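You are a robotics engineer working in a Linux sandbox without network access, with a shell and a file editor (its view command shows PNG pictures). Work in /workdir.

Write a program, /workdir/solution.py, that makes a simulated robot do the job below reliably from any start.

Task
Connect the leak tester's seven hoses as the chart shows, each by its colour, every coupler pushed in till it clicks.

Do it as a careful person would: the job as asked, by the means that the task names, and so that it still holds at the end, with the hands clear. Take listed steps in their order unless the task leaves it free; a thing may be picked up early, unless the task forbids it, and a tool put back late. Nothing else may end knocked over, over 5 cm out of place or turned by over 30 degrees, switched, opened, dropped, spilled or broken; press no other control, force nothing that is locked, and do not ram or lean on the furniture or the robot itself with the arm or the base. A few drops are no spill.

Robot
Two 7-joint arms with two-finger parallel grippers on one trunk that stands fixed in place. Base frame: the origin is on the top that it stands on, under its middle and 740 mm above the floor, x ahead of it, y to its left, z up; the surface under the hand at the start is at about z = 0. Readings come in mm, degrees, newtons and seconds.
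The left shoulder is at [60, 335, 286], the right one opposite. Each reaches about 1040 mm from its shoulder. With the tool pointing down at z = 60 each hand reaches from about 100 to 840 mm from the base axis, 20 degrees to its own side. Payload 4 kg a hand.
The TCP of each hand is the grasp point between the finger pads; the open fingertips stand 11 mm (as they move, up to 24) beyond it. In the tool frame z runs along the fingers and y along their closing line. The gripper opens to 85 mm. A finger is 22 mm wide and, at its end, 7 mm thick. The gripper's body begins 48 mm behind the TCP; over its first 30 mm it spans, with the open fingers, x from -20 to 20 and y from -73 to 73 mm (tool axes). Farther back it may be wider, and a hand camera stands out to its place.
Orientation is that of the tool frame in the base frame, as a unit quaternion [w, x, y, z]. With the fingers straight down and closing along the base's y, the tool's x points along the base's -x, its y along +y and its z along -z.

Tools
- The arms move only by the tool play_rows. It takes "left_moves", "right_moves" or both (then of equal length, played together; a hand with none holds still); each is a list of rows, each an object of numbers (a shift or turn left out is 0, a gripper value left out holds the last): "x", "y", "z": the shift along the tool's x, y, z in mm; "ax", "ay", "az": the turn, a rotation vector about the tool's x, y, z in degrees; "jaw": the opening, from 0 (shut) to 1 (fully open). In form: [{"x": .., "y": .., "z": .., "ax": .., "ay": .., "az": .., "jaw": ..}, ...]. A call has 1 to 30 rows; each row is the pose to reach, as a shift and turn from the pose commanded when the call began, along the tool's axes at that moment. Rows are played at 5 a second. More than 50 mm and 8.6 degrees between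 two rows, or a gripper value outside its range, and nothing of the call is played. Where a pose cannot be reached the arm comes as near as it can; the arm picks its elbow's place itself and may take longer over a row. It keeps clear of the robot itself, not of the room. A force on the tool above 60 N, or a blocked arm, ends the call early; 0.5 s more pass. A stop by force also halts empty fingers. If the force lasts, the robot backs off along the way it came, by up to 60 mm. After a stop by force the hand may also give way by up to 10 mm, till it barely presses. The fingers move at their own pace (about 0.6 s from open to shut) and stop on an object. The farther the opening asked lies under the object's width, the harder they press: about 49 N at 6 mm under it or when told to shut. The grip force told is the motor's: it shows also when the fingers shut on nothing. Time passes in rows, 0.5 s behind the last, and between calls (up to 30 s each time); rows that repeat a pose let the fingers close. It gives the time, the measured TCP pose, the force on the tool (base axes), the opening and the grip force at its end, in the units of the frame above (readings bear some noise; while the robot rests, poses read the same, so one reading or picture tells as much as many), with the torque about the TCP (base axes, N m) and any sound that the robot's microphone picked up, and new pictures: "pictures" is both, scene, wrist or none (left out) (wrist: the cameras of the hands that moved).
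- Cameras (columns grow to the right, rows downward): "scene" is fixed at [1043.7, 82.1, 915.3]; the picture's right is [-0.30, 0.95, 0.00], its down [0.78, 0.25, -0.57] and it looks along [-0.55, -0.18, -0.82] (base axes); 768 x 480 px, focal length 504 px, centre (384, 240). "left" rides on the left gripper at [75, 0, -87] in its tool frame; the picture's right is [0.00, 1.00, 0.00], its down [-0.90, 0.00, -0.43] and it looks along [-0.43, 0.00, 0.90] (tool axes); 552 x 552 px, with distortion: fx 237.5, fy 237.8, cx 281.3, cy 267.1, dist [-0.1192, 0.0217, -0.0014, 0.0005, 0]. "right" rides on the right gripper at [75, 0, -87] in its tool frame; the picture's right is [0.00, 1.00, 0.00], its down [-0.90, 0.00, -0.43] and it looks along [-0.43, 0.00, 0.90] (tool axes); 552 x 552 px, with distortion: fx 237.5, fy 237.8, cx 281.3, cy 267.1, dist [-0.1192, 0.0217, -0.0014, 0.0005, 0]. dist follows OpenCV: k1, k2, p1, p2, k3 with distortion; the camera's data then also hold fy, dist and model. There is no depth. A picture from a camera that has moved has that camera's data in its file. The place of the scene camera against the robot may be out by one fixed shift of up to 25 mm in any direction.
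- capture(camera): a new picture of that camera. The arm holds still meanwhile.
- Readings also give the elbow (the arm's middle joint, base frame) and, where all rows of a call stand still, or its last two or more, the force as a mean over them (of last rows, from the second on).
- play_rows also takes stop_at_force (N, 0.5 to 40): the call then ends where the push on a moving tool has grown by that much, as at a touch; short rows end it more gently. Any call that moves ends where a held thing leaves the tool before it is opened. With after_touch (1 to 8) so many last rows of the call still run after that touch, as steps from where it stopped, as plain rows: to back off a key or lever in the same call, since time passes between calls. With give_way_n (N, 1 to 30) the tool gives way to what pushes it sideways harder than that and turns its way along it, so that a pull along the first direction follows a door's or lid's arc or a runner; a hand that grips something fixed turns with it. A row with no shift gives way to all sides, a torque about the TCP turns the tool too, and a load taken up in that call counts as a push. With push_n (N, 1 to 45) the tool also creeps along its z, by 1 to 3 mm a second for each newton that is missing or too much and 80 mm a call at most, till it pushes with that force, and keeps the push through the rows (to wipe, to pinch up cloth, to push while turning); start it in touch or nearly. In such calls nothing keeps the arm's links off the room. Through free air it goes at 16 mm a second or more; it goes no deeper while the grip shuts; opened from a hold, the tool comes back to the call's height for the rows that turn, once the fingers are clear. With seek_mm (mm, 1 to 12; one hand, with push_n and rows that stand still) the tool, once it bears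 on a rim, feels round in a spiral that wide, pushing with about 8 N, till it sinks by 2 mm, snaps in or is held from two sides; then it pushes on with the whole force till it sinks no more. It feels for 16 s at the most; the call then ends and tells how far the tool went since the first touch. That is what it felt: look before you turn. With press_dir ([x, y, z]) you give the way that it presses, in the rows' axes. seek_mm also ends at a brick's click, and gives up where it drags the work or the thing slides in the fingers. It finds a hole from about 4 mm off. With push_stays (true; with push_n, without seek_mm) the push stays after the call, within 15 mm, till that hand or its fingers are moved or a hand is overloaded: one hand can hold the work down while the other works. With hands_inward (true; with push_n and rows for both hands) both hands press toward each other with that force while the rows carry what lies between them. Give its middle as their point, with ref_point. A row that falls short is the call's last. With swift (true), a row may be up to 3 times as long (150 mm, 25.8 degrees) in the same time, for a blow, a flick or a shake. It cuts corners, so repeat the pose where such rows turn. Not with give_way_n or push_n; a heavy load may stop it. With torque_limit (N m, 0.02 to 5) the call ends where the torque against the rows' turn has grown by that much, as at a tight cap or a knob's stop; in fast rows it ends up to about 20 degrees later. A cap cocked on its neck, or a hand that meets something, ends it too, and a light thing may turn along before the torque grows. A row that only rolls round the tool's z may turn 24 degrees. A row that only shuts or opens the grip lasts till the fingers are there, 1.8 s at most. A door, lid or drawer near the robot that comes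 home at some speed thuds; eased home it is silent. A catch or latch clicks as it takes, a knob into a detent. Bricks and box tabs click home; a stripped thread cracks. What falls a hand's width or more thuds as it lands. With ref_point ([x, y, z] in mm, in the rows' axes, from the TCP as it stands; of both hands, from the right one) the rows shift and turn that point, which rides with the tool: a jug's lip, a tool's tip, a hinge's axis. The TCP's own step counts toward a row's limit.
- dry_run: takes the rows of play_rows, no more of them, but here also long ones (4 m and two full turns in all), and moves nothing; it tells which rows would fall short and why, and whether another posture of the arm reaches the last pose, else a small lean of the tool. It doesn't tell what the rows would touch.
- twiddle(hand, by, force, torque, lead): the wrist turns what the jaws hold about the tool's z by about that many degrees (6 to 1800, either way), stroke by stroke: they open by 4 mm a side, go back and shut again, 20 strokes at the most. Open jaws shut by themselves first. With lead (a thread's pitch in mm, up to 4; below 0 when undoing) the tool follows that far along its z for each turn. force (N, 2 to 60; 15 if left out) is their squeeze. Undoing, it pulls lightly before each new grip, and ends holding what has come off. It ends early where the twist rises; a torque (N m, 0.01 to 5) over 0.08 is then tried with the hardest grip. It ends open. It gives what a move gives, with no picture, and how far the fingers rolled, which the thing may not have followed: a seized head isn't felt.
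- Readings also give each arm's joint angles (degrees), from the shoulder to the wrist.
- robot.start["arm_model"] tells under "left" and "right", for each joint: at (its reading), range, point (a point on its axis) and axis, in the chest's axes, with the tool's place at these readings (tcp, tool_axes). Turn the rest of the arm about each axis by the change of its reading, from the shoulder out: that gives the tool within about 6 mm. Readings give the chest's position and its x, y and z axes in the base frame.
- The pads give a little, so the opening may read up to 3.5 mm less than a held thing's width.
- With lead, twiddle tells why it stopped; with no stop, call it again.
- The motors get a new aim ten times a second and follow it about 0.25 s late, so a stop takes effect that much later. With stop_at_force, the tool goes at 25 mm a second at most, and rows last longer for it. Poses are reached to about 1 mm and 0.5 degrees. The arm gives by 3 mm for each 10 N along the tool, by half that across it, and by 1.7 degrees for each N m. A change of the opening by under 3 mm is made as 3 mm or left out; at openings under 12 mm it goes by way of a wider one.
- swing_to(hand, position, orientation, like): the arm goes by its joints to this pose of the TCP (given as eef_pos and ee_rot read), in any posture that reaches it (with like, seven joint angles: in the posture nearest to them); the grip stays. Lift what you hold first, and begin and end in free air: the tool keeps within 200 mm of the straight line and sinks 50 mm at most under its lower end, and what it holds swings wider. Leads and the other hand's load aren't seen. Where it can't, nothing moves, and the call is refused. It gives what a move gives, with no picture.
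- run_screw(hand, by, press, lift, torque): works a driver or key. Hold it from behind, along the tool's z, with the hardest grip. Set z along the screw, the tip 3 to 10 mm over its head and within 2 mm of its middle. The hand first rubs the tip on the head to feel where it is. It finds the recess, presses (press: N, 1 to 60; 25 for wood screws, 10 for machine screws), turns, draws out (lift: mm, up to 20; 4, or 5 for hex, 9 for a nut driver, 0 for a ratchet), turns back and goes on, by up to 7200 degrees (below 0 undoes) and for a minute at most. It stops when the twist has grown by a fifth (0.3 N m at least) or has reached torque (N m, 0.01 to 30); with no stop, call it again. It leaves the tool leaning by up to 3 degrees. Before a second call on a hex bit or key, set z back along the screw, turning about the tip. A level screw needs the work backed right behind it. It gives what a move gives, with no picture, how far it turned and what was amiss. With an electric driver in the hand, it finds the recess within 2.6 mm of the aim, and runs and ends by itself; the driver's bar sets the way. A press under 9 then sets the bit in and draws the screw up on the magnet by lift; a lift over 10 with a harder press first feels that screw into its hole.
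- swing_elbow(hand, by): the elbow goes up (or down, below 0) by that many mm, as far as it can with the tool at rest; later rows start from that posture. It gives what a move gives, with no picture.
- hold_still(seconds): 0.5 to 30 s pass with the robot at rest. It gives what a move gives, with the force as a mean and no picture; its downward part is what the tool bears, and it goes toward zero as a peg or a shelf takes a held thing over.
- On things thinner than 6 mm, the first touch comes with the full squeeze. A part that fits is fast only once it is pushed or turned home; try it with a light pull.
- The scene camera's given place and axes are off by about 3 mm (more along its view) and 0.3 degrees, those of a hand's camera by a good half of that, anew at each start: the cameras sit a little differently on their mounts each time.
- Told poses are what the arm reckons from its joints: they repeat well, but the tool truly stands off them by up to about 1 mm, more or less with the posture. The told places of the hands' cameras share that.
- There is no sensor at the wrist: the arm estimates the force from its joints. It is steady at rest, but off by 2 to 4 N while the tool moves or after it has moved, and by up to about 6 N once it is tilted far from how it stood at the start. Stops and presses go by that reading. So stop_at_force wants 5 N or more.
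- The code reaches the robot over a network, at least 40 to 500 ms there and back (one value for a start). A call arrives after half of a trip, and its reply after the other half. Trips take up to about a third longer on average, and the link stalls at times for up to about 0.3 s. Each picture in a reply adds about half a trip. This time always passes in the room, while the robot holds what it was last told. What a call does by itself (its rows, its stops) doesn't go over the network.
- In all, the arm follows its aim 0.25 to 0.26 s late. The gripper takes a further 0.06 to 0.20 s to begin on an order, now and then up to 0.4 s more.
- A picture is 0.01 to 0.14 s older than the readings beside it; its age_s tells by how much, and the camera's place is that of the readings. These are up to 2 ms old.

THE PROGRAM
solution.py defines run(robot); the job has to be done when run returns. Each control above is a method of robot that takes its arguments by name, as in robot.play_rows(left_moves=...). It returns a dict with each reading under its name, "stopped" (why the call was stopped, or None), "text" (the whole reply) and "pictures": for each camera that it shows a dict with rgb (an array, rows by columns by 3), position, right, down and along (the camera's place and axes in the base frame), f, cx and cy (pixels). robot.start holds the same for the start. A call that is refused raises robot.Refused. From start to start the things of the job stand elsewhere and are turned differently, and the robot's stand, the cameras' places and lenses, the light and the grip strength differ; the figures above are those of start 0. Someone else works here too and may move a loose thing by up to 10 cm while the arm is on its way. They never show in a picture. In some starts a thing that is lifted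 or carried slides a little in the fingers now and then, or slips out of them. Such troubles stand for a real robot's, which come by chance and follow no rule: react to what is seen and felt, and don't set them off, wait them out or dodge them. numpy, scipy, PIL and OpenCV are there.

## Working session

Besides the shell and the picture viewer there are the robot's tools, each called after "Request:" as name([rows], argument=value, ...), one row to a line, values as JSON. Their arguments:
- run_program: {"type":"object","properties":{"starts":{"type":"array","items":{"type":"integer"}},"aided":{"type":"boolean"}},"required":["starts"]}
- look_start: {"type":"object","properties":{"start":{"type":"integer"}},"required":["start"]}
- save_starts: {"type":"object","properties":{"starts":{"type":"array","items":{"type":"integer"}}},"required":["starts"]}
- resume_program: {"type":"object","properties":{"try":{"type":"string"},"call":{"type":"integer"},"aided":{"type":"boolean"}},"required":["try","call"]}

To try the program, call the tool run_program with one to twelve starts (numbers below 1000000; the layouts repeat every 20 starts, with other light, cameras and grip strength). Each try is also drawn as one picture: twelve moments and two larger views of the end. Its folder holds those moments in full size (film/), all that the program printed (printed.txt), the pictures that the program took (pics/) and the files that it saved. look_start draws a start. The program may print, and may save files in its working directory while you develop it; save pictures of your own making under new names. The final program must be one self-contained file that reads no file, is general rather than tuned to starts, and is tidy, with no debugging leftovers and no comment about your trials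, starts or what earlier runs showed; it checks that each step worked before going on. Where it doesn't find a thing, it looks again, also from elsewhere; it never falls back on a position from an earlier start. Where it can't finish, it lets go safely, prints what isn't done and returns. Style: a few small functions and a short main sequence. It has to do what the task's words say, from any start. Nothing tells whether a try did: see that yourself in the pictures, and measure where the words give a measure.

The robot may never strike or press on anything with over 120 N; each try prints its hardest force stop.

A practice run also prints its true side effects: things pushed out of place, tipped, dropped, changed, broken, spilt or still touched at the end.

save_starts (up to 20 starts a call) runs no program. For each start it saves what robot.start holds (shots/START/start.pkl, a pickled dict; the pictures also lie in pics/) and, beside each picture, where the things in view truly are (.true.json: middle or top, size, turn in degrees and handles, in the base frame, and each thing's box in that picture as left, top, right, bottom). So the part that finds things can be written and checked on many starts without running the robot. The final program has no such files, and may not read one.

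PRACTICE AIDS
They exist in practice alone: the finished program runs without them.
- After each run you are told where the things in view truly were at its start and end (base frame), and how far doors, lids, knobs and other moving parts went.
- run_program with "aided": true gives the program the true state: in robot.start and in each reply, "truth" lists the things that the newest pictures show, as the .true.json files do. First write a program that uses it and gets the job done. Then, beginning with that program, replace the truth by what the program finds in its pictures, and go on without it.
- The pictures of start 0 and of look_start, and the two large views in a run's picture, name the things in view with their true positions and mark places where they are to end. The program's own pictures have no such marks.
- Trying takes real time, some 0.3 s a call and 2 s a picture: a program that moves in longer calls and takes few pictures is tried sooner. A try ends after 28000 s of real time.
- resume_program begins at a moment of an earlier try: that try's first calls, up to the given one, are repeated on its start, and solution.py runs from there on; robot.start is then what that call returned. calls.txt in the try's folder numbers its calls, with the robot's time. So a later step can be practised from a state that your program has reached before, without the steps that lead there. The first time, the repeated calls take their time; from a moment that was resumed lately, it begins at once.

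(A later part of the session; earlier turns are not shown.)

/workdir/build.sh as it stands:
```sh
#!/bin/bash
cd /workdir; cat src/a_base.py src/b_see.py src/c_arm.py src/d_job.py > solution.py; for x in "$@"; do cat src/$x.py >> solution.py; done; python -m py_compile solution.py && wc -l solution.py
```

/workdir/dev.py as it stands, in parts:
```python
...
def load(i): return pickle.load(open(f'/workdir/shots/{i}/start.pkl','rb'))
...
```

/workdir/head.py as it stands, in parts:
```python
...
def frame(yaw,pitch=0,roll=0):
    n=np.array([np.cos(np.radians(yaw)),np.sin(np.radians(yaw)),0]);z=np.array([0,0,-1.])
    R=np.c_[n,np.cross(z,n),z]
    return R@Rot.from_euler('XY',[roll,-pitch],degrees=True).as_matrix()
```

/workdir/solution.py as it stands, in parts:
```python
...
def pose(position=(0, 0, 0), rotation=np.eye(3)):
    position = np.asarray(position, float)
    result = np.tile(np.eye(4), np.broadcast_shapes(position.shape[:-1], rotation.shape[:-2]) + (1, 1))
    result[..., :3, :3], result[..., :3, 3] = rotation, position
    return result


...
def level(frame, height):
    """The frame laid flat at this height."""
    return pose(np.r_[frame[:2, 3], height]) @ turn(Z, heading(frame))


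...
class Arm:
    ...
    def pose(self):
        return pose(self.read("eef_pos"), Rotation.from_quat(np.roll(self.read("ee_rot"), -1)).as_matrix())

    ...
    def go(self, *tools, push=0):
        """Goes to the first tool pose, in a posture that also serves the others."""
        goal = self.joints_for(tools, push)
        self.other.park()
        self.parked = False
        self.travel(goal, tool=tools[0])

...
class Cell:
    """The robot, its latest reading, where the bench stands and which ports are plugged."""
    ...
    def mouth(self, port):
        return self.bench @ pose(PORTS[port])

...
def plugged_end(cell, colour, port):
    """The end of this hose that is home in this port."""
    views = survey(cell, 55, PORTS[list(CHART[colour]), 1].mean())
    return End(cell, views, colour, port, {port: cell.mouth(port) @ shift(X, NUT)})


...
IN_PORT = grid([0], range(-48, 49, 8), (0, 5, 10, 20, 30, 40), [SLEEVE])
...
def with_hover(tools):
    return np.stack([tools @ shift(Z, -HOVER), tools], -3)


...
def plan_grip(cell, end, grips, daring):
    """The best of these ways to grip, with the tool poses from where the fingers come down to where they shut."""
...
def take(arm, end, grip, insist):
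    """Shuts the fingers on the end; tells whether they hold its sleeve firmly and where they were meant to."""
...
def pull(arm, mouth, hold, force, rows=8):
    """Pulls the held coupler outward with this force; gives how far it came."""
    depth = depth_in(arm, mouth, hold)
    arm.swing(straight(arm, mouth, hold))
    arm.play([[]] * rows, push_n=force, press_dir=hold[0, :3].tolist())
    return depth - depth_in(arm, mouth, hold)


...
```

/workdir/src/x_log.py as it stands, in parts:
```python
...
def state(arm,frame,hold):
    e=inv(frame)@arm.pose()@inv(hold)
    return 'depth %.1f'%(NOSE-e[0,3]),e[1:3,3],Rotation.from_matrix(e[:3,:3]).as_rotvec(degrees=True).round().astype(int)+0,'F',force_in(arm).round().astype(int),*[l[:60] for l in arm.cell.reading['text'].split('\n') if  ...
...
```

View /workdir/v/a.png

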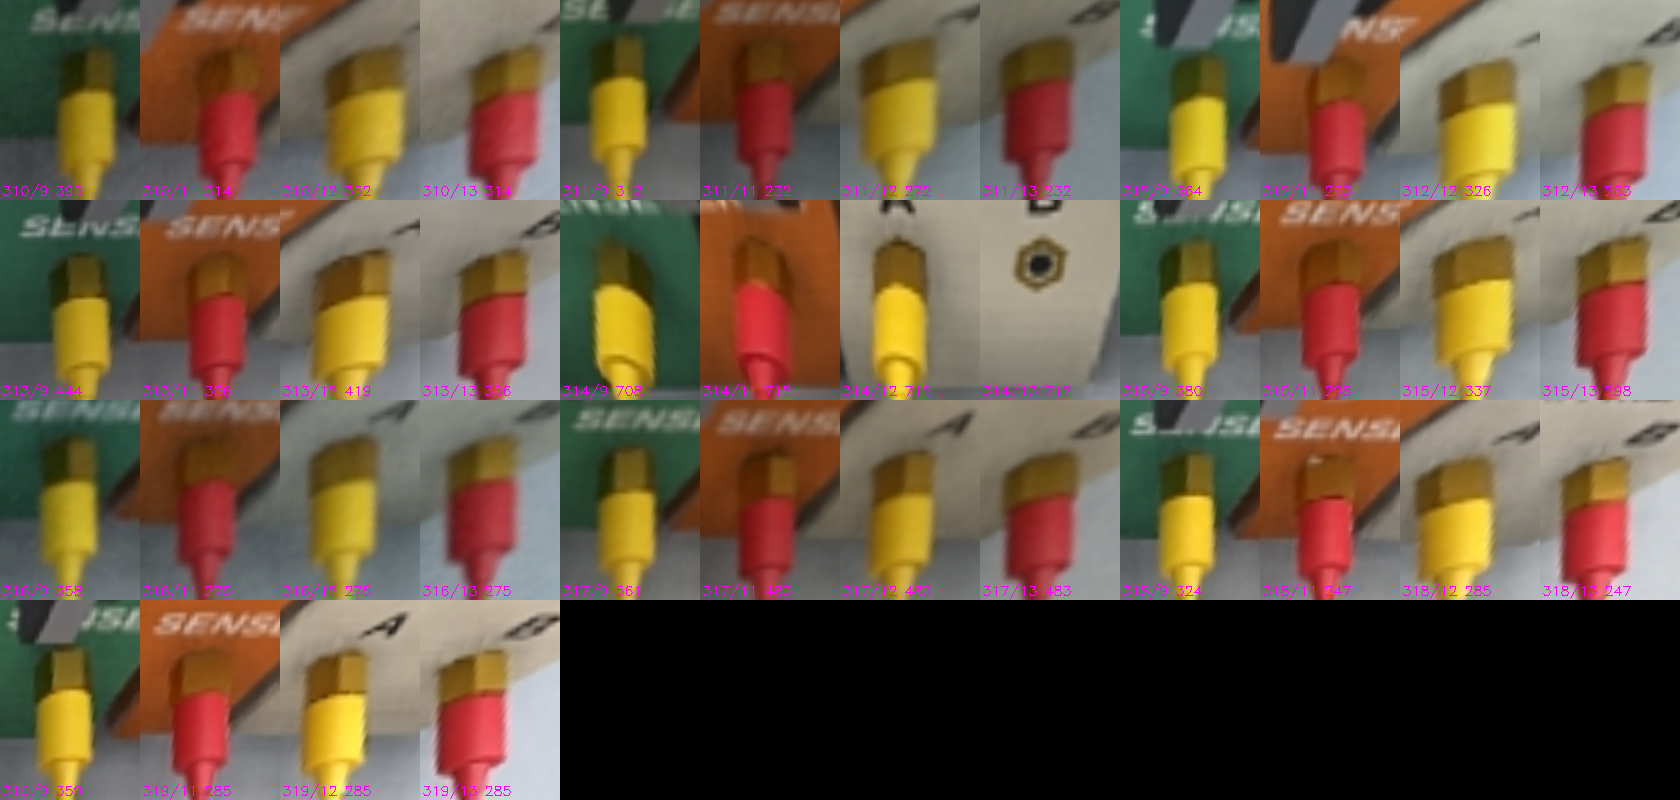

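```bash
cd /workdir && cat > mkpull.py <<'EOF'
import sys,pickle,os
st,colour,port=int(sys.argv[1]),sys.argv[2],int(sys.argv[3])
first=pickle.load(open(f'shots/{st%20}/start.pkl','rb'));first={k:v for k,v in first.items() if k in('arm_model','chest position','chest axes')}
B=pickle.load(open('benches.pkl','rb'))[st%20]
os.system('./build.sh x_log')
open('solution.py','a').write(f'''
def run(robot):
    class R:
        Refused=robot.Refused
        def __getattr__(s,n): return getattr(robot,n)
    r=R();r.start={{**{first!r},**{{k:v for k,v in robot.start.items() if k!='pictures'}}}}
    cell=Cell(r);cell.bench=np.array({B.tolist()!r});cell.plugged=set(range(14))
    for arm in cell.arms: arm.parked=True
    end=plugged_end(cell,{colour!r},{port});grip=plan_grip(cell,end,IN_PORT,0);arm,tool=grip.arm,grip.way[-1]
    arm.go(*with_hover(tool),tool,push=4);take(arm,end,grip,True)
    hold=inv(level(end.frame,end.frame[2,3]))@arm.pose();mouth=cell.mouth({port})
    for force,rows in ((10,8),(44,7),(44,11),(44,14)):
        came=pull(arm,mouth,hold,force,rows);_print(force,'N: came %.1f mm'%came,*state(arm,mouth,hold))
        if came>20: break
''')
EOF
python mkpull.py 310 green 6; tail -1 runs/036_start310/calls.txt
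```

```text
1217 solution.py
614 1096.6 s swing_to
```

Request:
resume_program(try="036_start310", call=614)

```text
start 310: the program ran to its end; ended at 1134 s after 21 calls; force stops 0; side effects: lt green hose a is still touched; picture: runs/037_start310/film.png
truly, at the start (base frame, mm): blue hose middle [304.0, -381.0, 3.0]; blue coupler middle [203.0, -360.0, 8.0], turned 64.0 degrees; blue coupler middle [226.0, -314.0, 8.0], turned 64.0 degrees; white hose middle [375.0, -253.0, 4.0]; white coupler middle [272.0, -248.0, 8.0], turned 73.0 degrees; white coupler middle [287.0, -199.0, 8.0], turned 72.0 degrees; black hose middle [427.0, -207.0, 10.0]; black coupler middle [389.0, -116.0, 8.0], turned -150.0 degrees; black coupler middle [433.0, -114.0, 9.0], turned 168.0 degrees; green hose middle [547.0, -124.0, 4.0]; green coupler middle [473.0, -52.0, 8.0], turned 31.0 degrees; green coupler middle [518.0, -25.0, 8.0], turned 31.0 degrees; orange hose middle [627.0, -9.0, 3.0]; orange coupler middle [533.0, 29.0, 8.0], turned 55.0 degrees; orange coupler middle [562.0, 72.0, 8.0], turned 55.0 degrees; yellow hose middle [742.0, -22.0, 4.0]
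truly, at the end (base frame, mm): blue hose middle [287.0, -285.0, 33.0]; blue coupler middle [179.0, -258.0, 50.0], turned 45.0 degrees; blue coupler middle [261.0, -176.0, 50.0], turned 45.0 degrees; white hose middle [327.0, -245.0, 30.0]; white coupler middle [220.0, -217.0, 49.0], turned 45.0 degrees; white coupler middle [298.0, -140.0, 50.0], turned 45.0 degrees; black hose middle [425.0, -151.0, 41.0]; black coupler middle [376.0, -62.0, 50.0], turned -135.0 degrees; black coupler middle [335.0, -103.0, 49.0], turned -136.0 degrees; green hose middle [538.0, -56.0, 34.0]; green coupler middle [436.0, -47.0, 49.0], turned 44.0 degrees; green coupler middle [490.0, 53.0, 50.0], turned 45.0 degrees; orange hose middle [573.0, 10.0, 33.0]; orange coupler middle [450.0, 12.0, 49.0], turned 45.0 degrees; orange coupler middle [568.0, 130.0, 50.0], turned 44.0 degrees; yellow hose middle [651.0, 88.0, 35.0]
10 N: came -0.0 mm depth 7.2 [ 4.5 -0.2] [0 1 0] F [-11   0   2]
44 N: came 33.3 mm depth -26.0 [ 4.9 -0.5] [0 0 0] F [-2  0  1] heard: pop
```

```bash
cd /workdir && cp old/final_v10.py solution.py && cmp solution.py runs/036_start310/solution.py && echo restored
```

```text
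restored
```

```bash
cd /workdir; for d in runs/035_* runs/036_*; do cmp -s solution.py $d/solution.py || echo "differs: $d"; done; python -m py_compile solution.py && wc -l solution.py; grep -n -i -E "note|pickle|open\(|truth|debug|todo" solution.py; grep -n "print(" solution.py
```

```text
1150 solution.py
1145:        print("Stopped:", setback)
1148:        print(f"The {colour} hose is not connected: {cell.troubles.get(colour, 'it was not finished')}.")
1150:        print("All seven hoses are connected.")
```

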